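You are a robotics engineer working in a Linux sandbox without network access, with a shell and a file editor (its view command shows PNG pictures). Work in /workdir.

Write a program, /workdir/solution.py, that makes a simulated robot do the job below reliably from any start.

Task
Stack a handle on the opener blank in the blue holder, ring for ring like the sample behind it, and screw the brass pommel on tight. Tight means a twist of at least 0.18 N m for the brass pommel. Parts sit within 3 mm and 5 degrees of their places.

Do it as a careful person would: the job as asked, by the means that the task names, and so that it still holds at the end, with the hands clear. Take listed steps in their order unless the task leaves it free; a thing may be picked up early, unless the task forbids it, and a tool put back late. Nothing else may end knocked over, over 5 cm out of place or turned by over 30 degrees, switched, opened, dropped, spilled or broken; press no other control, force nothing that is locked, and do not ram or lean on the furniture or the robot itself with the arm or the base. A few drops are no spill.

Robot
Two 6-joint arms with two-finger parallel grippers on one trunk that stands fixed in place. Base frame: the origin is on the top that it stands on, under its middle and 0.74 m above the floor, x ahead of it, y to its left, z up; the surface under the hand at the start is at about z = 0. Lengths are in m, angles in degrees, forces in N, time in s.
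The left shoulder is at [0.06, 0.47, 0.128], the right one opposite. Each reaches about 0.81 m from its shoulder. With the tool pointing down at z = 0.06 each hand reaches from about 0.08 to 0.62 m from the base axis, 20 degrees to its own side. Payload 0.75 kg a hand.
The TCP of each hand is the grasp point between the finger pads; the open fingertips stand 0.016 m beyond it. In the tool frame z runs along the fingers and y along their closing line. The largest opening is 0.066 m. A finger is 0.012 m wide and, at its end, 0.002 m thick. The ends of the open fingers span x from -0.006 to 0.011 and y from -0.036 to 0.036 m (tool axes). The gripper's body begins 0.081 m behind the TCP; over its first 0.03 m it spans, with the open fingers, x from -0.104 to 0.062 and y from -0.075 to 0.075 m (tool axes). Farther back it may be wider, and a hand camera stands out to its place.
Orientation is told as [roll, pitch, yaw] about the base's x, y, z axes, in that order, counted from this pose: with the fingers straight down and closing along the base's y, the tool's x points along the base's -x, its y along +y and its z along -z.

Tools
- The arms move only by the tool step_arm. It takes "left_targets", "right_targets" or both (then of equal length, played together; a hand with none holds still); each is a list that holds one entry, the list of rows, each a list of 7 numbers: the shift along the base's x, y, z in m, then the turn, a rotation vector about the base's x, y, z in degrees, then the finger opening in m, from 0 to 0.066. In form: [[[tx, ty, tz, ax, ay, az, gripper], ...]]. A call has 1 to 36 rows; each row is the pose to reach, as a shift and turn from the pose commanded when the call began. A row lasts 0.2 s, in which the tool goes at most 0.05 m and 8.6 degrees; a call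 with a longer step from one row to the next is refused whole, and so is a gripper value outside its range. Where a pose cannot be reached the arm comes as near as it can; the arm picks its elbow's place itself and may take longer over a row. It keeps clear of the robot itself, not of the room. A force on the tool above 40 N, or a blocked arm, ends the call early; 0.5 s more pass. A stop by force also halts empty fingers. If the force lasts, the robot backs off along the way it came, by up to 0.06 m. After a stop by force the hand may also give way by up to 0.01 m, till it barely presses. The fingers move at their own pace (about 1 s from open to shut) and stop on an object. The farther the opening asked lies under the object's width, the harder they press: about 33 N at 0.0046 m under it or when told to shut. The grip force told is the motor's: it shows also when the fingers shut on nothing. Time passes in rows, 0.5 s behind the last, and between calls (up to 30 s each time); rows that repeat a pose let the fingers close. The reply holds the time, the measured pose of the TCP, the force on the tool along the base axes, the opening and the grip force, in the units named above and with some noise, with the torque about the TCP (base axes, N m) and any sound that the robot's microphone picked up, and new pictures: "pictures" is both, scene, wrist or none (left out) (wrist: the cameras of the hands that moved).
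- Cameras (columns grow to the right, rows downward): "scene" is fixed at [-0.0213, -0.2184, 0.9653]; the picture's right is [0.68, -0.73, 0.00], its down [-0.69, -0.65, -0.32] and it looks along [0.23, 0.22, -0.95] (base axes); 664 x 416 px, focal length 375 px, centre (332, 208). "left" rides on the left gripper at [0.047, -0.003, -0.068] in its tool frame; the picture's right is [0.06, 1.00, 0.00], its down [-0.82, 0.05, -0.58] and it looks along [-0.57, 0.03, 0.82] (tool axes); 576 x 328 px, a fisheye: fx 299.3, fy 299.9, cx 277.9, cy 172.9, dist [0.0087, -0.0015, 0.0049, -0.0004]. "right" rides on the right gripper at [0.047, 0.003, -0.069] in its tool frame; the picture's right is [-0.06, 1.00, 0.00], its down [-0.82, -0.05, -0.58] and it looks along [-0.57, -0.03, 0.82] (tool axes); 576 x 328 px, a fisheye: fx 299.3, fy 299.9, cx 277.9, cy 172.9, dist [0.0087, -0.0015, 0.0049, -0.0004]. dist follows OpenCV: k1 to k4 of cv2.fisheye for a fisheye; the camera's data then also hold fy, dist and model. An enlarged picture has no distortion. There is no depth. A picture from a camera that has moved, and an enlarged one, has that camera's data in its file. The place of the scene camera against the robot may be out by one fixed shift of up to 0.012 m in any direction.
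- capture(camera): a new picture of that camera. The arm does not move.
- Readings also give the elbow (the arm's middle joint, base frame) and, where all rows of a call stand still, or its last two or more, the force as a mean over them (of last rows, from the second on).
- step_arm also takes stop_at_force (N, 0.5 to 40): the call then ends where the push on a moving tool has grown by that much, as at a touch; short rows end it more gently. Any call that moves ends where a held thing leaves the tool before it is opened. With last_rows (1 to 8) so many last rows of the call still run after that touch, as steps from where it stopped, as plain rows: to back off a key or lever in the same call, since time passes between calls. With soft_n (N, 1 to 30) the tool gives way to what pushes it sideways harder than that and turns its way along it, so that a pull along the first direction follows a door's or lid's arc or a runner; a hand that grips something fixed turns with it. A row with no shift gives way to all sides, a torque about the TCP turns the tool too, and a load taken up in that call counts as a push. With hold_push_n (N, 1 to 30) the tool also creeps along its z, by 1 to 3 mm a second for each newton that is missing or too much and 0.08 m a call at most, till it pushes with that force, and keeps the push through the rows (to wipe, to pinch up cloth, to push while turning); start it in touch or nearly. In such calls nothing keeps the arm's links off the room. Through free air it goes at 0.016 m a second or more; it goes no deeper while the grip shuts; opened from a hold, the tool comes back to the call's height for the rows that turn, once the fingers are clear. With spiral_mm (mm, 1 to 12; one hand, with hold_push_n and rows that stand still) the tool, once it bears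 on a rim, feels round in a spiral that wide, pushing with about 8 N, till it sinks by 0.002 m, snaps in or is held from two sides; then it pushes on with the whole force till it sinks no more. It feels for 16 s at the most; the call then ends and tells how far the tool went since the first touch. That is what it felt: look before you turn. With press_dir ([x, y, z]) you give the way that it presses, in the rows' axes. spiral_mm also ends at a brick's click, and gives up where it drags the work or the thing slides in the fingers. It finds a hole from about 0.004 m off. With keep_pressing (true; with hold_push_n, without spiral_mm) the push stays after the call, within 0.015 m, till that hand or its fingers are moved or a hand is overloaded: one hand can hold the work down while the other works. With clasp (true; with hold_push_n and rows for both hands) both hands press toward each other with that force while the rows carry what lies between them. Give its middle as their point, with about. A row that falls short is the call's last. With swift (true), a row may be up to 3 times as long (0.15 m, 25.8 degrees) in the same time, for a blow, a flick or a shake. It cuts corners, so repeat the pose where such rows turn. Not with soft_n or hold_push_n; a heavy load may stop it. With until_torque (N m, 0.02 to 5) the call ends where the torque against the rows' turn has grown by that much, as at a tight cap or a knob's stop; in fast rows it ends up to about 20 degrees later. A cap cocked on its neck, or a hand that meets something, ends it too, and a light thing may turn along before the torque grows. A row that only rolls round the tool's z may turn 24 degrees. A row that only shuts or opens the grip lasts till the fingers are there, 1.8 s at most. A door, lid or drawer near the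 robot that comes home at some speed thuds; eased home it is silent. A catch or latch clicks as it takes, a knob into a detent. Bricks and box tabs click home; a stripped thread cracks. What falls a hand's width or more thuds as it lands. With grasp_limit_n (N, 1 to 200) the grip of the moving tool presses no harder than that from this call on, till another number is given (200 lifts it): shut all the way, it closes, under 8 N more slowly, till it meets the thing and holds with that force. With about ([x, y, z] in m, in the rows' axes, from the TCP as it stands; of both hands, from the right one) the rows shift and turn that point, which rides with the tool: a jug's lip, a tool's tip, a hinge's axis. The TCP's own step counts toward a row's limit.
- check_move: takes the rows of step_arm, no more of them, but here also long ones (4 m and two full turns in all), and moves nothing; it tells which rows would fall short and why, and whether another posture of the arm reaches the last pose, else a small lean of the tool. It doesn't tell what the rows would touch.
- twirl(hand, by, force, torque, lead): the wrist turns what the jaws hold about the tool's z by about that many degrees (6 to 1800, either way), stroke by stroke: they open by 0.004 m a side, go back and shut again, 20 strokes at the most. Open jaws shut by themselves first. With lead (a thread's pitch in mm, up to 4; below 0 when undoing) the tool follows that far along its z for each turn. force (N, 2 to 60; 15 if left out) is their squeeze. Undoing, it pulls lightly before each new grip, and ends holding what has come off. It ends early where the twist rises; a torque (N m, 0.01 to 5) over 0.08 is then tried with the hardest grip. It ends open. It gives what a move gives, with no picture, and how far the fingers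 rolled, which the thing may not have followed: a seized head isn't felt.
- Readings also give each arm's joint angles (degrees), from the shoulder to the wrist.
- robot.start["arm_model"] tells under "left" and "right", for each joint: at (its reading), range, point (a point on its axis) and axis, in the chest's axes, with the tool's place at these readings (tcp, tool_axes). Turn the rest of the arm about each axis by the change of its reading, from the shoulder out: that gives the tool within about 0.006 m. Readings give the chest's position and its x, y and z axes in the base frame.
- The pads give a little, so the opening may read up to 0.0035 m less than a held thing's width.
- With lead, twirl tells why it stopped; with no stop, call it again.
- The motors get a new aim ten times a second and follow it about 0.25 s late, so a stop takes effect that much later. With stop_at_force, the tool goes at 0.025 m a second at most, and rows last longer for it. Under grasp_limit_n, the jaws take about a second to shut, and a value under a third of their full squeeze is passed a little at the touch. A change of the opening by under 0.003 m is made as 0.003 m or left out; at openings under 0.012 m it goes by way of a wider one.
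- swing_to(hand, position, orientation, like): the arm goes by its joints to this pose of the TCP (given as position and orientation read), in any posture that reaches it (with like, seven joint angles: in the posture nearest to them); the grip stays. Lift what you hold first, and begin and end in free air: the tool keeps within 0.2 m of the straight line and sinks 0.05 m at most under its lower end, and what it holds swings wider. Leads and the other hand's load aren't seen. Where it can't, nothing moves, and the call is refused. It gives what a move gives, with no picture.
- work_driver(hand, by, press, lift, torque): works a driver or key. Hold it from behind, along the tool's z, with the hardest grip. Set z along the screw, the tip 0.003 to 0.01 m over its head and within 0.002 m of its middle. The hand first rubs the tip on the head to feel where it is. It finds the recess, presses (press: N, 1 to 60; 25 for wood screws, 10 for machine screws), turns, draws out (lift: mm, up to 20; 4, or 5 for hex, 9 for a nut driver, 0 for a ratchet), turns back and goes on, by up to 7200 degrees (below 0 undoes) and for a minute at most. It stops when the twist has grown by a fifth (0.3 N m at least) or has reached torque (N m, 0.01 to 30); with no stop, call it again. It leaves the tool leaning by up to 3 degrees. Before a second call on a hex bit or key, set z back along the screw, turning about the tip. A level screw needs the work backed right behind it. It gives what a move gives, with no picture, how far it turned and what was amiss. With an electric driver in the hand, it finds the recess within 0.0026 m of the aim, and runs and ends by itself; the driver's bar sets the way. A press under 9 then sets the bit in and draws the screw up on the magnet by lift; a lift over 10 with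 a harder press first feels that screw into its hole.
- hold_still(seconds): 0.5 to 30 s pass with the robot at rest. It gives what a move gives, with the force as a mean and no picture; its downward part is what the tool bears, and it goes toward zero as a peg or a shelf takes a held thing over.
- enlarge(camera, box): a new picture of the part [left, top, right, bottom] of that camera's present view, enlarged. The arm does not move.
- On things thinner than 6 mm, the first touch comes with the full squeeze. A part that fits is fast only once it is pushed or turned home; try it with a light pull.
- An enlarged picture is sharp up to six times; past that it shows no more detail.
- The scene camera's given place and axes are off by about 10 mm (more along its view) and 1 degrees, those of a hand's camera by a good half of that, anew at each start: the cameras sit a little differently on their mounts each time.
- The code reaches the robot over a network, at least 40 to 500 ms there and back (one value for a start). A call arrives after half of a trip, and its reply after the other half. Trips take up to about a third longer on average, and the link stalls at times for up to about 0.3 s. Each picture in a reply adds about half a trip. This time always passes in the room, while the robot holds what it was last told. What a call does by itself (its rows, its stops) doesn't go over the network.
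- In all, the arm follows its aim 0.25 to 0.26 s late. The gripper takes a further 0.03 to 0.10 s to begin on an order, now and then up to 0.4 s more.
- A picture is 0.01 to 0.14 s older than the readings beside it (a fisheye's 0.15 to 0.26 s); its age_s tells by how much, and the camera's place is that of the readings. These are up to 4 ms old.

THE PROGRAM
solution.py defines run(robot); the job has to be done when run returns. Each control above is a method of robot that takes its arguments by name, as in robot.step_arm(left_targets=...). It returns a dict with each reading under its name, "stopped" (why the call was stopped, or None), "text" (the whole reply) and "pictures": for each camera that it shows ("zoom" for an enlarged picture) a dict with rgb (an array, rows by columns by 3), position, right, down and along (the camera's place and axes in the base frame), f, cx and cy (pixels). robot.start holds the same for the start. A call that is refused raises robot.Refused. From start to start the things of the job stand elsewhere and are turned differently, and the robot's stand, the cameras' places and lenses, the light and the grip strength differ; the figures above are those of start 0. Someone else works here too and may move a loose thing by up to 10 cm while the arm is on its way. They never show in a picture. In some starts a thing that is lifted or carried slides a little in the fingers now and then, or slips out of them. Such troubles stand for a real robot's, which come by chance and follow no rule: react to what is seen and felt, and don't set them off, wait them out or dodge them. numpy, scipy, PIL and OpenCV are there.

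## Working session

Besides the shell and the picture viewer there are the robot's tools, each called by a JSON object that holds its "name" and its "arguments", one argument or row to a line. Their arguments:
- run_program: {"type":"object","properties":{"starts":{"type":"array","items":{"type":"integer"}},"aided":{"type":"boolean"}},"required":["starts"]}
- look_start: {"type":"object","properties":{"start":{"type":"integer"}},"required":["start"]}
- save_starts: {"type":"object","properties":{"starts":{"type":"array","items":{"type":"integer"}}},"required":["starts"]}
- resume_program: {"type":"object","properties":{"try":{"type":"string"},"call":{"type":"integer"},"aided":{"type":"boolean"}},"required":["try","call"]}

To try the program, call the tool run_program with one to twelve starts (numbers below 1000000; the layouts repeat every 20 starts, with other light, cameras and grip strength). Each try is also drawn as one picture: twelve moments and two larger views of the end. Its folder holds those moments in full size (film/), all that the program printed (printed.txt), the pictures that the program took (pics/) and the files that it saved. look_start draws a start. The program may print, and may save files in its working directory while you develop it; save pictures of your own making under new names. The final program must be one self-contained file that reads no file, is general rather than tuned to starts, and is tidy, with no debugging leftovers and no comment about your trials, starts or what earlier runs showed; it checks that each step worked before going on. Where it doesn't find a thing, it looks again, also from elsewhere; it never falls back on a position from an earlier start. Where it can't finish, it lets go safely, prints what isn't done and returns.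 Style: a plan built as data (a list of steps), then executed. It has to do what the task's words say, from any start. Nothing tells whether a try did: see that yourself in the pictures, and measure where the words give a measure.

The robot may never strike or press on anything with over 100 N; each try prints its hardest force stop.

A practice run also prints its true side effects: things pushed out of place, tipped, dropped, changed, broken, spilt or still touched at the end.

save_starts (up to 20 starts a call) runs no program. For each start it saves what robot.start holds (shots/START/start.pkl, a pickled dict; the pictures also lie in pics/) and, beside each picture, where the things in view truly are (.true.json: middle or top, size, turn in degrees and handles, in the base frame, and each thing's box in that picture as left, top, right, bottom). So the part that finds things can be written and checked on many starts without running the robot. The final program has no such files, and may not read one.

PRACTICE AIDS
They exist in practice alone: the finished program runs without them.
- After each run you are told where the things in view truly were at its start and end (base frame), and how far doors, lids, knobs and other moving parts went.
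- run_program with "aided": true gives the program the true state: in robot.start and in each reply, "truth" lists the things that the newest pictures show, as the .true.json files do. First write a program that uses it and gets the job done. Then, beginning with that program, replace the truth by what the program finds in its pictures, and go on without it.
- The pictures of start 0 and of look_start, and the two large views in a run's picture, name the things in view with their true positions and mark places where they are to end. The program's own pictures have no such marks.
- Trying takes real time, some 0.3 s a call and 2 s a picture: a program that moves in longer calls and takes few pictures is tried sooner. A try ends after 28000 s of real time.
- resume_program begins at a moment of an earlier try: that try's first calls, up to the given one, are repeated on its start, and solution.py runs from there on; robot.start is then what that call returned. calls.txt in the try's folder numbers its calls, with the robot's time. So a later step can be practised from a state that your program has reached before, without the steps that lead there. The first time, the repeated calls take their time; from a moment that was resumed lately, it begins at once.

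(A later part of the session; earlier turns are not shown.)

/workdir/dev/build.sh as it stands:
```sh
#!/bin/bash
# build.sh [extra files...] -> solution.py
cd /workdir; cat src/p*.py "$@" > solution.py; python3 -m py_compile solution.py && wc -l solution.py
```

```bash
cd /workdir; sed -n 1,340p src/p7*.py
```

```text
# ---------------------------------------------------------------- what stands on the table

UPRIGHT_SPREAD, FREE_SPREAD = [0.01, 0.01, 0.004, 0.01, 0.01, 0.001], [0.01] * 3 + [0.2] * 3
# The robot's mast leans back: how far ahead it reaches, up to which height.
MAST_STEPS = ((0.025, 0.19), (-0.005, 0.26), (-0.03, 1))


@dataclass(eq=False)
class Part:
    """A ring or the pommel: its middle and axis, how badly each kind would explain it, and whether it has moved."""
    kind: str
    pose: tuple
    doubt: dict = field(default_factory=dict)
    strayed: bool = False

    @property
    def axis(self):
        return self.pose[1][:, 2]

    @property
    def level(self):
        return (self.axis[2] if self.kind == POMMEL else abs(self.axis[2])) > 0.995

    @property
    def half_height(self):
        upright = abs(self.axis[2])
        return HEIGHT[self.kind] / 2 * upright + RADIUS * np.sqrt(max(0, 1 - upright ** 2))

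    @property
    def top(self):
        return self.pose[0][2] + self.half_height


def block(pose, half_x, half_y, top, rounding=0.0, forward=0.0):
    """An obstacle that stands on the table: a box with rounded corners."""
    x, y, _ = place(pose, [forward, 0, 0])
    return x, y, np.radians(heading(pose[1][:, 0])), half_x - rounding, half_y - rounding, rounding, top


def post(point, radius, top):
    return block(standing(*point[:2]), radius, radius, top, radius)


def corners(pose, half_x, half_y, top, forward=0.0):
    return place(pose, lattice((forward - half_x, forward + half_x), (-half_y, half_y), (0, top)))


class Bench:
    """All that is known of the things on the table."""

    def __init__(self, shoulders):
        self.shoulders = shoulders
        self.boards, self.parts, self.stacked = [], [], []
        self.holder = self.sample = None
        self.sample_doubt = 0.04

    @property
    def tip(self):
        return self.holder[0] + ROD_TOP * UP

    @property
    def stack_top(self):
        return SHOULDER_TOP + sum(HEIGHT[kind] for kind in self.stacked)

    @property
    def stock(self):
        return [*self.stacked, *(part.kind for part in self.parts)]

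    def parts_of(self, kind):
        return [part for part in self.parts if part.kind == kind]

    def note(self, part):
        """Add a part that was seen, together with what earlier looks at that place showed."""
        for known in [known for known in self.parts if norm((known.pose[0] - part.pose[0])[:2]) < 0.022]:
            self.parts.remove(known)
            least = min(known.doubt.values())
            part.doubt = {kind: doubt + 0.7 * min(known.doubt[kind] - least, 12) for kind, doubt in part.doubt.items()}
        part.kind = min(part.doubt, key=part.doubt.get)
        self.parts.append(part)

    def supports(self, point, within):
        """Heights at which a part may rest whose place is this point, give or take so much."""
        heights = set()
        for board in self.boards:
            local = place(invert(board), point)
            inside = BOARD_HALF - np.abs(local[:2]).max()
            from_peg = np.linalg.norm((PEGS - local)[:, :2], axis=1).min()
            if from_peg < 0.007 + within:
                heights.add(PEDESTAL_TOP)
            if inside > -within and from_peg > 0.015 - within:
                heights.add(BOARD_TOP)
            if inside > within:
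                return sorted(heights)
        return sorted(heights | {0.0})

    def on_board(self, point):
        return 0.0 not in self.supports(point, 0.002)

    def resting_height(self, kind, centre):
        """The height nearest this one at which the middle of a level part may be."""
        heights = np.array(self.supports(centre, 0.006)) + HEIGHT[kind] / 2
        return heights[np.abs(heights - centre[2]).argmin()]

    def obstacles(self, without=None):
        solids = [block(ORIGIN, 5, 5, 0), post(ORIGIN[0], 0.05, 0.11)]
        solids += [block(ORIGIN, 0.15, 0.028, top, 0.028, front - 0.15) for front, top in MAST_STEPS]
        for shoulder in self.shoulders:
            foot = standing(*shoulder[:2])
            solids += [block(foot, 0.16, 0.105, 0.03, 0.06, -0.055), post(shoulder, 0.075, 0.16)]
        for board in self.boards:
            solids.append(block(board, BOARD_HALF, BOARD_HALF, BOARD_TOP))
            solids += [post(peg, 0.007, 0.021) for peg in place(board, PEGS)
                       if without is None or norm((peg - without.pose[0])[:2]) > 0.004]
        if self.holder is not None:
            solids += [block(self.holder, 0.03, 0.05, 0.01), block(self.holder, 0.015, 0.031, 0.03),
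                       block(self.holder, 0.006, 0.022, 0.066), post(self.tip, RADIUS + 0.001, self.stack_top),
                       post(self.tip, 0.004, ROD_TOP)]
        if self.sample is not None:
            doubt = self.sample_doubt
            solids += [block(self.sample, 0.037, 0.05, 0.032), post(self.sample[0], 0.022 + doubt, 0.203),
                       block(self.sample, 0.004 + doubt, 0.04 + doubt, 0.225, doubt, forward=0.032),
                       block(self.sample, 1, 2, 2, forward=1.27)]
        for part in self.parts:
            if part is not without:
                solids.append(post(part.pose[0], RADIUS if part.level else 0.016, part.top))
        return np.array(solids)

    def cover(self, view, farthest=9.0):
        """Mark what the tall things within this depth hide in a picture."""
        boxes = [corners(ORIGIN, 0.045, 0.045, 0.06),
                 *(corners(standing(*shoulder[:2]), 0.1, 0.1, 0.04) for shoulder in self.shoulders)]
        if self.holder is not None:
            boxes.append(corners(self.holder, 0.016, 0.018, self.stack_top + 0.003))
        if self.sample is not None:
            boxes += [corners(self.sample, 0.036, 0.05, 0.03), corners(self.sample, 0.024, 0.04, 0.225, 0.01)]
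        for box in boxes:
            view.cover(box, 2, farthest)


def clearance(body, obstacles):
    """The least distance between each set of balls and the obstacles."""
    centres, radii = body
    least = np.full(len(centres), 0.1)
    low, high = centres.min((0, 1)), centres.max((0, 1))
    for x, y, yaw, half_x, half_y, rounding, top in obstacles:
        span = np.hypot(half_x, half_y) + rounding + 0.08
        if top < low[2] - 0.08 or outside(np.array([x, y]), low[:2], high[:2]).max() > span:
            continue
        dx, dy = centres[..., 0] - x, centres[..., 1] - y
        along = np.abs(dx * np.cos(yaw) + dy * np.sin(yaw)) - half_x
        across = np.abs(dy * np.cos(yaw) - dx * np.sin(yaw)) - half_y
        distance = beyond(beyond(along, across) - rounding, centres[..., 2] - top) - radii
        least = np.minimum(least, distance.min(1))
    return least


def beyond(a, b):
    """Signed distance from a corner, given the signed distances from its two faces."""
    return np.hypot(np.maximum(a, 0), np.maximum(b, 0)) + np.minimum(np.maximum(a, b), 0)


class Overhead:
    """A picture laid out flat round a point, a millimetre to the cell."""
    OFFSETS = np.stack(np.meshgrid(*[np.arange(-22, 23)] * 2, indexing="ij"), -1).astype(np.float32)
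    DISTANCE = np.linalg.norm(OFFSETS, axis=2)

    def __init__(self, view, level, point, within):
        self.grid, self.z = Grid(np.array([point[:2] - within, point[:2] + within]), 0.001), point[2]
        pixels = self.grid.pixels(view, self.z)
        self.image = view.sample(pixels, cv2.GaussianBlur(view.image, (0, 0), max(0.3, 0.0004 * view.scale(point))))
        self.shown, self.tones = view.shows(pixels), tone_of(self.image, level)

    def mean(self, image, low, high):
        """At each cell, an image's mean between these distances from it."""
        band = np.float32((self.DISTANCE > low) & (self.DISTANCE < high))
        return cv2.filter2D(np.float32(image), -1, band / band.sum(), borderType=cv2.BORDER_CONSTANT)

    def roundness(self):
        grain = edge_grain(self.image, 0.9) * self.shown[..., None]
        band = np.exp(-0.5 * (self.DISTANCE - 12.7) ** 2)
        stamp = doubled(unit(self.OFFSETS[..., ::-1])) * band[..., None] / band.sum()
        return sum(cv2.filter2D(grain[..., k], -1, stamp[..., k], borderType=cv2.BORDER_CONSTANT) for k in (0, 1))

    def peaks(self, score, least):
        spots = []
        while score.max() > least:
            i, j = np.unravel_index(score.argmax(), score.shape)
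            spots.append(self.grid.point((i, j), self.z))
            cv2.circle(score, (int(j), int(i)), 21, 0, -1)
        return spots

    def spot_parts(self):
        """Places that show something round and of the colour of a part's face."""
        table, wood = (misfit(self.tones, SURFACES[name]) for name in ("table", "wood"))
        colour = 0
        for kind in HEIGHT:
            ground = np.minimum(9, table if kind == SLEEVE else np.minimum(table, wood + 1))
            member = self.shown * (0.5 + 0.5 * np.tanh((ground - misfit(self.tones, FACES[kind])) / 2))
            apart = 1 - 0.55 * self.mean(member + ~self.shown, 16, 22)
            if kind == SLEEVE:
                apart = 0.25 + 0.75 * self.mean(self.shown & (table < wood), 16, 22)
            colour = np.maximum(colour, self.mean(member, 4.5, 10.5) * apart)
        return self.peaks(colour + self.roundness(), 0.85)

    def spot_colour(self, kind):
        """Places that show a patch of this kind's colour and of about its size, the likeliest first."""
        grounds = GROUNDS[:-1] if kind == SLEEVE else GROUNDS
        ground = np.min([misfit(self.tones, ranges) for ranges in grounds], axis=0)
        member = self.shown & (misfit(self.tones, PATCHES[kind]) < np.minimum(4, ground - 0.5))
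        return self.peaks(self.mean(member, -1, 11) - 2 * self.mean(member, 17, 22), 0.2)


def tone_at(view, level, pose, points):
    """The middling tone of those of these points of a body that the picture shows."""
    pixels = view.project(place(pose, points))
    shown = view.shows(pixels)
    return tone_of(np.median(view.sample(pixels)[shown if shown.any() else ~shown], axis=0), level)


def face_tone(view, level, pose, z):
    return tone_at(view, level, pose, np.vstack([circle(radius, z) for radius in (0.0065, 0.0085, 0.0105)]))


def lit_misfit(view, point, tone, ranges):
    """The misfit of a tone seen at a point; a hand close by may shade it, which darkens and deepens it."""
    shadows = (0, 0.3, 0.6) if view.is_close_to(point) else (0,)
    return min(misfit(tone + [0, -0.3 * shadow, shadow], ranges) + 7 * shadow for shadow in shadows)


def colour_doubt(view, level, kind, pose):
    """How unlike this kind's the face, the hole and the flank of a part at this pose look."""
    height, eye = HEIGHT[kind], place(invert(pose), view.pose[0])
    domed = kind == POMMEL and eye[2] > 0
    top = np.sign(eye[2]) * height * (0.35 if domed else 0.5)
    face = face_tone(view, level, pose, top)
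    if kind == POMMEL and unit(eye)[2] < -0.5:
        return 2 + min(misfit(face, POMMEL_BASE), 25)
    hole = min(tone_at(view, level, pose, circle(radius, top))[2] for radius in (0.0015, 0.0022, 0.0028, 0.0034))
    shade = (-0.25, 9) if domed else (-9, -0.8) if height > 0.01 else (-9, 9 if "black" in kind else -0.25)
    wall = np.vstack([circle(RADIUS, share * height) for share in (-0.2, 0, 0.2)])
    flank = tone_at(view, level, pose, wall[wall[:, :2] @ unit(eye[:2]) > 0.7 * RADIUS])
    slant, scale = abs(unit(eye)[2]), view.scale(pose[0])
    faces, flanks = (FACES[kind], FLANKS[kind]) if abs(pose[1][2, 2]) > 0.95 else [ANY_SIDE[kind]] * 2
    of_face = min(lit_misfit(view, pose[0], face, faces), 25) + min((outside(hole - face[2], *shade) / 0.1) ** 2, 9)
    of_flank = min(lit_misfit(view, pose[0], flank, flanks), 16)
    return min(1, 2 * slant) * of_face + min(1, np.sqrt(1 - slant ** 2) * height * scale / 4) ** 2 * of_flank


def on_sight(view, point, z):
    """The point at height z that lies in line with this one in the picture."""
    sight = point - view.pose[0]
    return view.pose[0] + sight * (z - view.pose[0][2]) / sight[2]


def edges_of(kind, view):
    """The view in which a part of this kind stands out best."""
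    return view.yellowness if kind == POMMEL else view


def fit_doubt(view, level, kind, fit):
    return colour_doubt(view, level, kind, fit.pose) + 30 * (0.82 - fit.support) + 30 * (fit.seen < 0.6)


def identify(view, level, spot, bench):
    """Fit each likely kind of part, standing level on what is there, to a spot; return the best, or None."""
    face = face_tone(view, level, (spot, np.eye(3)), 0)
    unlike = {kind: lit_misfit(view, spot, face, FACES[kind]) for kind in HEIGHT}
    fits, doubt = {}, dict.fromkeys(HEIGHT, 40.0)
    for kind in sorted(HEIGHT, key=unlike.get)[:5]:
        edges, outline, height = edges_of(kind, view), part_outline(kind), HEIGHT[kind]
        starts = []
        for support in (0.0, BOARD_TOP, PEDESTAL_TOP):
            middle = on_sight(view, spot, support + height - (0.007 if kind == POMMEL else 0)) * [1, 1, 0]
            if support in bench.supports(middle, 0.016 if view.is_close_to(spot) else 0.008):
                starts.append(edges.align(outline, (middle + (support + height / 2) * UP, np.eye(3)), 0.005))
        if starts and unlike[kind] < 25:
            pose = max(starts, key=lambda start: start[1])[0]
            fits[kind] = edges.fit(outline, pose, [0.01, 0.01, 0.003, 0.02, 0.02, 0.001])
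            afloat = outside(fits[kind].pose[0][2] - pose[0][2], -0.005, 0.005)
            doubt[kind] = fit_doubt(view, level, kind, fits[kind]) + min(6, 1500 * afloat)
    kind = min(doubt, key=doubt.get)
    return Part(kind, (fits[kind].pose[0], np.eye(3)), doubt) if doubt[kind] < 13 else None


def upturned(view, kind, centre):
    """The fit of a pommel that stands on its dome near this place, or None."""
    if kind != POMMEL:
        return None
    fit = best_of(view.yellowness.fits_near(part_outline(kind), (centre, TOOL_DOWN), UPRIGHT_SPREAD, 0.008))
    return fit if fit.support > 0.6 else None


def is_borne_out(view, kind, fit):
    """Whether the edges bear a part's fit out; seen edge-on, a ring would half suit any straight edge."""
    if kind == POMMEL:
        return fit.support > 0.55 and fit.weaker_half > 0.38
    edge_on = abs(unit(place(invert(fit.pose), view.pose[0]))[2]) < 0.2
    return fit.support > 0.62 and fit.weaker_half > (0.62 if edge_on else 0.38)


def find_any_way_up(view, level, kind, centre, within):
    """A part of this kind near this place, however it lies, or None; it lies level unless its edges say otherwise."""
    edges, outline = edges_of(kind, view), part_outline(kind)
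    cones = [(0, 1), (21, 8), (43, 10), (66, 12), (90, 16)] + [(115, 12), (145, 8), (180, 1)] * (kind == POMMEL)
    starts = [edges.align(outline, (centre, turn(UP * 2 * np.pi * k / count) @ turn([0, np.radians(tilt), 0])), within)
              for tilt, count in cones for k in range(count)]
    fits = [edges.fit(outline, pose, FREE_SPREAD) for pose, _ in sorted(starts, key=lambda start: -start[1])[:6]]
    fit = min(fits, key=lambda fit: fit_doubt(view, level, kind, fit) + 10 * (not is_borne_out(view, kind, fit)))
    axis = fit.pose[1][:, 2]
    axis = axis if kind == POMMEL or axis[2] > 0 else -axis
    over = upturned(view, kind, fit.pose[0])
    flat = over or best_of(edges.fits_near(outline, (fit.pose[0], np.eye(3)), UPRIGHT_SPREAD, 0.004))
    up = -UP if over else UP
    if flat.support > fit.support - 0.09 or degrees_between(axis, up) < 7 or over and axis[2] > 0:
        fit, axis = flat, up
    doubt = fit_doubt(view, level, kind, fit)
    if doubt > 20 or not is_borne_out(view, kind, fit):
        return None
    return Part(kind, (fit.pose[0], swing(UP, axis)), {**dict.fromkeys(HEIGHT, 40.0), kind: doubt})


def find_stray(view, level, kind, point, *others):
    """A part of this kind, however it lies, at a patch of its colour near a point or at another place; or None."""
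    spots = [spot for spot in Overhead(view, level, point, 0.055).spot_colour(kind) if norm(spot - point) < 0.03]
    parts = (find_any_way_up(view, level, kind, start, 0.008) for start in (*spots[:2], *others))
    return min(filter(None, parts), key=lambda part: part.doubt[kind], default=None)


def confirm_level(view, part):
    """The pose of a part that a close picture shows lying level, or None."""
    edges, outline = edges_of(part.kind, view), part_outline(part.kind)
    fit = best_of(edges.fits_near(outline, part.pose, UPRIGHT_SPREAD, 0.003, (0.005, -0.005)))
    free = edges.fit(outline, fit.pose, FREE_SPREAD)
    enough = 0.7 if part.kind == POMMEL else 0.55
    if fit.support < enough or degrees_between(free.pose[1][:, 2], UP) > 7 or upturned(view, part.kind, fit.pose[0]):
        return None
    return fit.pose[0], np.eye(3)
```

```bash
cd /workdir; cat src/p8*.py
```

```text
# ---------------------------------------------------------------- looking round

@dataclass
class Sighting:
    """A fixture's pose in a hand camera's frame, with the weight of its six coordinates."""
    arm: Arm
    q: np.ndarray
    fixture: Fixture
    relative: tuple
    weight: np.ndarray


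class Survey:
    """Moves the arms clear of what is known, looks, and keeps the bench and the arms' errors up to date."""

    def __init__(self, robot):
        self.robot = robot
        self.arms = [Arm(robot, side) for side in ("left", "right")]
        self.bench = Bench([arm.told.shoulder for arm in self.arms])
        self.scene_level = table_level(View(robot.start["pictures"]["scene"]))
        self.sightings = []
        self.last_seen = {}
        self.vain_searches = self.detours = 0
        self.errors = np.zeros((2, len(Arm.ERROR_SPREAD)))

    def ways(self, arm, goal):
        """The joint angles at the bends of plain ways to a goal: the short ones first, then those that swerve."""
        heights = (0, 0.08, 0.14, 0.2, 0.255, 0.29) if self.sightings else (0.3,)
        ends = [np.unique([arm.lifted(q, height) for height in heights], axis=0) for q in (arm.q, goal)]
        for swerve in (0, 0.25, 0.5):
            ways = [np.array([arm.q, first, (first + last) / 2, last, goal]) for first, last in product(*ends)]
            for bends in ways:
                bends[2, 0] -= swerve * np.sign(bends[2, 0])
            yield from sorted(ways, key=lambda bends: len(arm.along(bends)))

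    def route(self, arm, goal):
        """The bends of a way that clears everything: the first plain one that does, or else the best, bent further."""
        obstacles, gap = self.bench.obstacles(), max(arm.gap, arm.opening)

        def lack(bends):
            rows = np.vstack([arm.q, arm.along(bends)])
            fine = np.vstack([arm.q, *(np.linspace(a, b, 4)[1:] for a, b in zip(rows, rows[1:]))])
            room = clearance(arm.body(fine, gap, arm.load), obstacles)
            gone = np.r_[0, np.cumsum(np.linalg.norm(np.diff(arm.linkage.forward(fine)[0], axis=0), axis=1))]
            wanted = np.minimum(room[0] + 0.15 * gone, room[-1] + 0.15 * (gone[-1] - gone)).clip(max=0.025)
            return (wanted - room).max()

        tried, random = [], np.random.default_rng(self.detours)
        for bends in self.ways(arm, goal):
            tried.append((lack(bends), bends))
            if tried[-1][0] < 0.002:
                return bends
        least, best = min(tried, key=lambda pair: pair[0])
        self.detours += 1
        for _ in range(400):
            if least < 0.005:
                break
            bends, k = best.copy(), random.integers(1, 4)
            bends[k] = random.normal(bends[k], random.uniform(0.05, 0.35)).clip(*COMFORT.T)
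            least, best = min((least, best), (lack(bends), bends), key=lambda pair: pair[0])
        if least > 0.015:
            raise Setback(f"the {arm.side} arm has no free way")
        return best

    def travel(self, arm, goal, opening=None, hold=1):
        """Take an arm to these joint angles, with the other one out of its way."""
        for other in self.arms:
            if other is not arm and goal is not arm.home:
                self.park(other)
        arm.opening = arm.opening if opening is None else opening
        arm.play(arm.along(self.route(arm, goal)), hold)
        if np.abs(arm.q - goal).max() > np.radians(12):
            raise Setback(f"the {arm.side} arm fell short of its goal")

    def park(self, arm):
        if not arm.parked:
            self.travel(arm, arm.home, hold=0)

    def viewpoint(self, arm, point, distance, yaws, tilts=(0, -10, 10, 20, 30)):
        """Joint angles that show a point above the open fingertips, or None."""
        obstacles = self.bench.obstacles()
        sight = arm.mount[0] + distance * arm.mount[1] @ unit(np.array([0, -0.17, 1]))
        for yaw, tilt in product(yaws, tilts):
            axes = attitude(yaw, tilt)
            q = arm.linkage.inverse((point - axes @ sight, axes))
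            if arm.can_take(q) and clearance(arm.body(q, WIDE_OPEN), obstacles)[0] > 0.035:
                return q
        return None

    def nearest_arms(self, point):
        return sorted(self.arms, key=lambda arm: norm(point - arm.told.shoulder))

    def overlook(self, arm, point, distance=0.38, turned=0, half_width=160):
        """A wide picture of a point from above, or None where the arm can't show it."""
        yaws = arm.bearing(point) + turned + np.array([0, 20, -20, 45, -45])
        q = self.viewpoint(arm, point, distance, yaws)
        if q is None:
            return None
        self.travel(arm, q, WIDE_OPEN, hold=2)
        return arm.look(point, half_width)

    def overlook_with_any(self, point, *way):
        """The nearest arm that can show a point from above and its picture, or None twice."""
        views = ((arm, self.overlook(arm, point, *way)) for arm in self.nearest_arms(point))
        return next((pair for pair in views if pair[1] is not None), (None, None))

    def scene(self):
        for arm in self.arms:
            self.park(arm)
        return View(self.robot.capture(camera="scene")["pictures"]["scene"])

    def sight(self, arm, view, fixture, near):
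        """Find a fixture in a hand's picture, and from it the arm's errors and the picture's pose; or None."""
        poses = find_fixture(view, arm.level, fixture, near=near)
        if not poses:
            return None
        sight = unit(poses[0][0] - view.pose[0])
        starts = [view.align(fixture.outline, nudged(poses[0], np.r_[depth * sight, 0, 0, yaw]), 0.012)
                  for depth, yaw in product((-0.016, -0.008, 0, 0.008, 0.016), (-0.05, 0, 0.05))]
        fit = best_of(view.fit(fixture.outline, pose, [0.01] * 3 + [0.04] * 3)
                      for pose, _ in sorted(starts, key=lambda start: -start[1])[:3])
        if fit.support < 0.35 or fit.seen < 0.5:
            return None
        lever = np.eye(6)
        lever[:3, 3:] = np.cross(np.eye(3), fit.pose[0] - view.pose[0]).T
        spread = (np.linalg.inv(0.1 * fit.information + np.eye(6))
                  + lever @ np.diag(np.square([0.0007] * 3 + [0.002] * 3)) @ lever.T)
        if fixture is not HOLDER:
            spread += np.diag([1, 1, 0, 0, 0, 1])
        relative = compose(invert(view.pose), fit.pose)
        self.sightings.append(Sighting(arm, arm.q, fixture, relative, np.linalg.cholesky(np.linalg.inv(spread)).T))
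        self.calibrate()
        position, axes = compose(arm.camera, relative)
        pose = standing(*position[:2], np.radians(heading(axes[:, 0])))
        view.pose = compose(pose, invert(relative))
        return pose

    def calibrate(self):
        """Choose the arms' errors so that all fixtures stand level on the table and the holder in one place."""
        def residuals(flat):
            errors = flat.reshape(self.errors.shape)
            models = {arm: arm.with_errors(own * Arm.ERROR_SPREAD) for arm, own in zip(self.arms, errors)}
            poses = [compose(compose(models[s.arm][0].forward(s.q), models[s.arm][1]), s.relative)
                     for s in self.sightings]
            holders = [pose for pose, s in zip(poses, self.sightings) if s.fixture is HOLDER]
            rows = [flat]
            for pose, s in zip(poses, self.sightings):
                same = holders if s.fixture is HOLDER else [pose]
                x, y, _ = np.mean([other[0] for other in same], axis=0)
                facing = sum(other[1][:, 0] * np.sign(other[1][:, 0] @ pose[1][:, 0]) for other in same)
                rows.append(s.weight @ difference(pose, standing(x, y, np.radians(heading(facing)))))
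            return np.concatenate(rows)

        solution = least_squares(residuals, self.errors.ravel(), loss="soft_l1", f_scale=2.5, max_nfev=8, ftol=1e-3)
        self.errors = solution.x.reshape(self.errors.shape)
        for arm, own in zip(self.arms, self.errors):
            arm.linkage, arm.mount = arm.with_errors(own * Arm.ERROR_SPREAD)

    def sweep(self, first):
        """Wide pictures from either hand: of these points, then of the whole table."""
        others = [np.array([x, y, 0]) for x, y in product((0.25, 0.42, 0.1), (0, 0.22, -0.22))]
        views = (self.overlook_with_any(point, 0.42) for point in [*first, *others])
        return ((arm, view) for arm, view in views if view is not None)

    def seat_cameras(self):
        for arm in self.arms:
            if not arm.seat_camera(View(self.robot.start["pictures"][arm.side])):
                inward = arm.home + [0.4 * np.sign(-arm.told.shoulder[1]), 0, 0, 0, 0, 0]
                self.travel(arm, arm.lifted(inward, 0.3), WIDE_OPEN, hold=2)
                if not arm.seat_camera(View(self.robot.capture(camera=arm.side)["pictures"][arm.side])):
                    raise Setback(f"the {arm.side} camera doesn't show its fingers")
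            arm.anchor()

    def find_fixtures(self):
        """Place the boards, the holder and the sample roughly."""
        bench, samples = self.bench, []

        def search(view, level):
            for pose in find_fixture(view, level, BOARD, 2):
                if len(bench.boards) < 2 and all(norm(pose[0] - board[0]) > 0.15 for board in bench.boards):
                    bench.boards.append(pose)
            bench.holder = bench.holder or next(iter(find_fixture(view, level, HOLDER)), None)
            if bench.sample is None:
                samples.extend(find_fixture(view, level, SAMPLE, 3))
                behind = (pose for pose in samples if bench.holder and place(invert(pose), bench.holder[0])[0] < -0.08)
                bench.sample = next(behind, None)
            return len(bench.boards) == 2 and bench.holder is not None and bench.sample is not None

        if search(self.scene(), self.scene_level):
            return
        between = [np.mean([board[0] for board in bench.boards], axis=0)] if bench.boards else []
        if not any(search(view, arm.level) for arm, view in self.sweep(between)):
            raise Setback("the boards, the holder and the sample aren't all to be seen")

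    def find_anew(self, fixture, supposed):
        """The pose of a fixture that isn't seen where it is supposed to be, if the hands find it elsewhere."""
        taken = [board[0] for board in self.bench.boards if fixture is BOARD and board is not supposed]
        poses = (pose for arm, view in self.sweep([supposed[0]]) for pose in find_fixture(view, arm.level, fixture, 2))
        return next((pose for pose in poses if all(norm(pose[0] - other) > 0.15 for other in taken)), supposed)

    def note_parts(self, arm, view, point):
        """Bring the list of the parts that lie level up to date with a hand's picture; return it laid out flat."""
        bench, within = self.bench, 0.2
        bench.cover(view)
        earlier, overhead = list(bench.parts), Overhead(view, arm.level, np.r_[point[:2], 0.021], within)
        for spot in overhead.spot_parts():
            part = identify(view, arm.level, spot, bench)
            if part is not None:
                part.pose = on_sight(view, part.pose[0], bench.resting_height(part.kind, part.pose[0])), part.pose[1]
                bench.note(part)
        for part in [part for part in earlier if part in bench.parts]:
            round_it = view.project(part.pose[0] + lattice((-0.018, 0.018), (-0.018, 0.018), [0]))
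            well_shown = 0.11 if part.doubt[part.kind] < 8 else within - 0.015
            if view.shows(round_it).all() and norm((part.pose[0] - point)[:2]) < well_shown:
                bench.parts.remove(part)
        return overhead

    def look_round(self, point, distance, turned, kind):
        """Look anew at what is round a point; return the spots that have a kind's colour."""
        bench = self.bench
        arm, view = self.overlook_with_any(point, distance, turned)
        if view is None:
            return []
        for index, board in enumerate(bench.boards):
            if norm(board[0] - point) < 0.12:
                bench.boards[index] = self.sight(arm, view, BOARD, board) or board
        spots = [on_sight(view, spot, 0.01 + BOARD_TOP * bench.on_board(spot))
                 for spot in self.note_parts(arm, view, point).spot_colour(kind)]
        return [spot for spot in spots if norm(spot - point) < 0.17 and not (kind == SLEEVE and bench.on_board(spot))]

    def look_closer(self, spot, kind):
        """See whether a part of this kind lies at a spot, whichever way up, and if so note it."""
        arm, view = self.overlook_with_any(spot, 0.17, 0, 80)
        if view is not None:
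            self.bench.cover(view)
            part = find_stray(view, arm.level, kind, spot)
            if part is not None and part.doubt[kind] < 12:
                self.bench.parts = [other for other in self.bench.parts if norm(other.pose[0] - part.pose[0]) > 0.01]
                self.bench.parts.append(part)

    def search(self, kind, thorough):
        """Look for one more part of a kind: round where one last was, if known, and if thorough all over the table."""
        bench = self.bench
        centre = self.last_seen.get(kind, bench.holder[0]) * [1, 1, 0]
        looks = [(centre, 0.3, -30), (centre, 0.4, 40), (centre, 0.4, -80)]
        if thorough:
            boards = [(board[0], 0.35, 0) for board in bench.boards]
            places = lattice((0.08, 0.26, 0.44), (-0.3, -0.1, 0.1, 0.3), [0])
            looks = looks + boards if kind in self.last_seen or kind == SLEEVE else boards + looks
            looks += [(point, 0.38, 0) for point in sorted(places, key=lambda point: norm(point - centre))]
        self.last_seen.pop(kind, None)
        known = [part.pose[0] for part in bench.parts_of(kind)]
        checked = [] if self.vain_searches else [part.pose[0] for part in bench.parts]

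        def among(point, points, within):
            return any(norm((point - other)[:2]) < within for other in points)

        def found():
            for part in bench.parts_of(kind):
                part.strayed = not among(part.pose[0], known, 0.022)
            return any(part.strayed for part in bench.parts_of(kind))

        for look in looks:
            for spot in [spot for spot in self.look_round(*look, kind) if not among(spot, checked, 0.014)][:3]:
                if not found():
                    checked.append(spot)
                    self.look_closer(spot, kind)
            if found():
                return

    def survey_board(self, index, arm, distance, turned):
        board = self.bench.boards[index]
        view = self.overlook(arm, board[0], distance, turned)
        pose = view and self.sight(arm, view, BOARD, board)
        if pose is None:
            return False
        self.bench.boards[index], arm.level = pose, table_level(view)
        self.note_parts(arm, view, pose[0])
        return True

    def survey_holder(self, arm, turned):
        bench = self.bench
        view = self.overlook(arm, bench.holder[0], 0.38, turned, 70)
        pose = view and self.sight(arm, view, HOLDER, bench.holder)
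        if pose is None:
            return False
        bench.holder = pose
        return True

    def survey_with(self, side):
        """Show an arm its board from two sides, and the holder."""
        bench, arm = self.bench, next(arm for arm in self.arms if arm.side == side)
        index = int(np.argmin([norm(board[0] - arm.told.shoulder) for board in bench.boards]))
        if not any(self.survey_board(index, arm, *way) for way in ((0.38, -35), (0.42, 0), (0.38, 60))):
            bench.boards[index] = self.find_anew(BOARD, bench.boards[index])
            raise Setback(f"the {side} hand's camera doesn't find its board")
        if not any(self.survey_holder(arm, turned) for turned in (0, 50, -50)):
            bench.holder = self.find_anew(HOLDER, bench.holder)
            raise Setback(f"the {side} hand's camera doesn't find the holder")
        if not any(self.survey_board(index, arm, *way) for way in ((0.29, 35), (0.35, 35), (0.38, -60), (0.33, 0))):
            raise Setback(f"the {side} hand's camera doesn't find its board from a second side")

    def face(self, foot, yaw_for, distance=0.26):
        """An arm and its picture of the upright handle at this place, or None twice."""
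        middle = foot + 0.125 * UP
        for arm in self.nearest_arms(middle):
            q = self.viewpoint(arm, middle, distance, yaw_for(arm) + np.array([0, 15, -15, 30, -30]), (30, 20, 10))
            if q is not None:
                self.travel(arm, q, WIDE_OPEN, hold=2)
                return arm, arm.look(middle, 145)
        return None, None
```

```bash
cd /workdir; cp -r src tmp/src_v12; dev/build.sh dev/rec.py; cat dev/rec.py
```

```text
2316 solution.py

import pickle as _pk, time as _tm, traceback as _tb
class _Rec:
    def __init__(s,r): s._r=r; s.start=r.start; s.Refused=r.Refused; s.log=[('start',{},s._slim(r.start))]
    def _slim(s,r):
        r=dict(r); r['pictures']={c:{**{k:v for k,v in p.items() if k!='rgb'},'png':cv2.imencode('.png',p['rgb'])[1]} for c,p in (r.get('pictures') or {}).items()}; return r
    def __getattr__(s,n):
        def f(**k):
            try: r=getattr(s._r,n)(**k)
            except s.Refused as e: s.log.append((n,k,{'refused':str(e)})); raise
            s.log.append((n,k,s._slim(r))); return r
        return f
_run=run
def run(robot):
    r=_Rec(robot)
    try: _run(r)
    except Exception: _tb.print_exc()
    finally: _pk.dump(r.log,open('log.pkl','wb'))
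```

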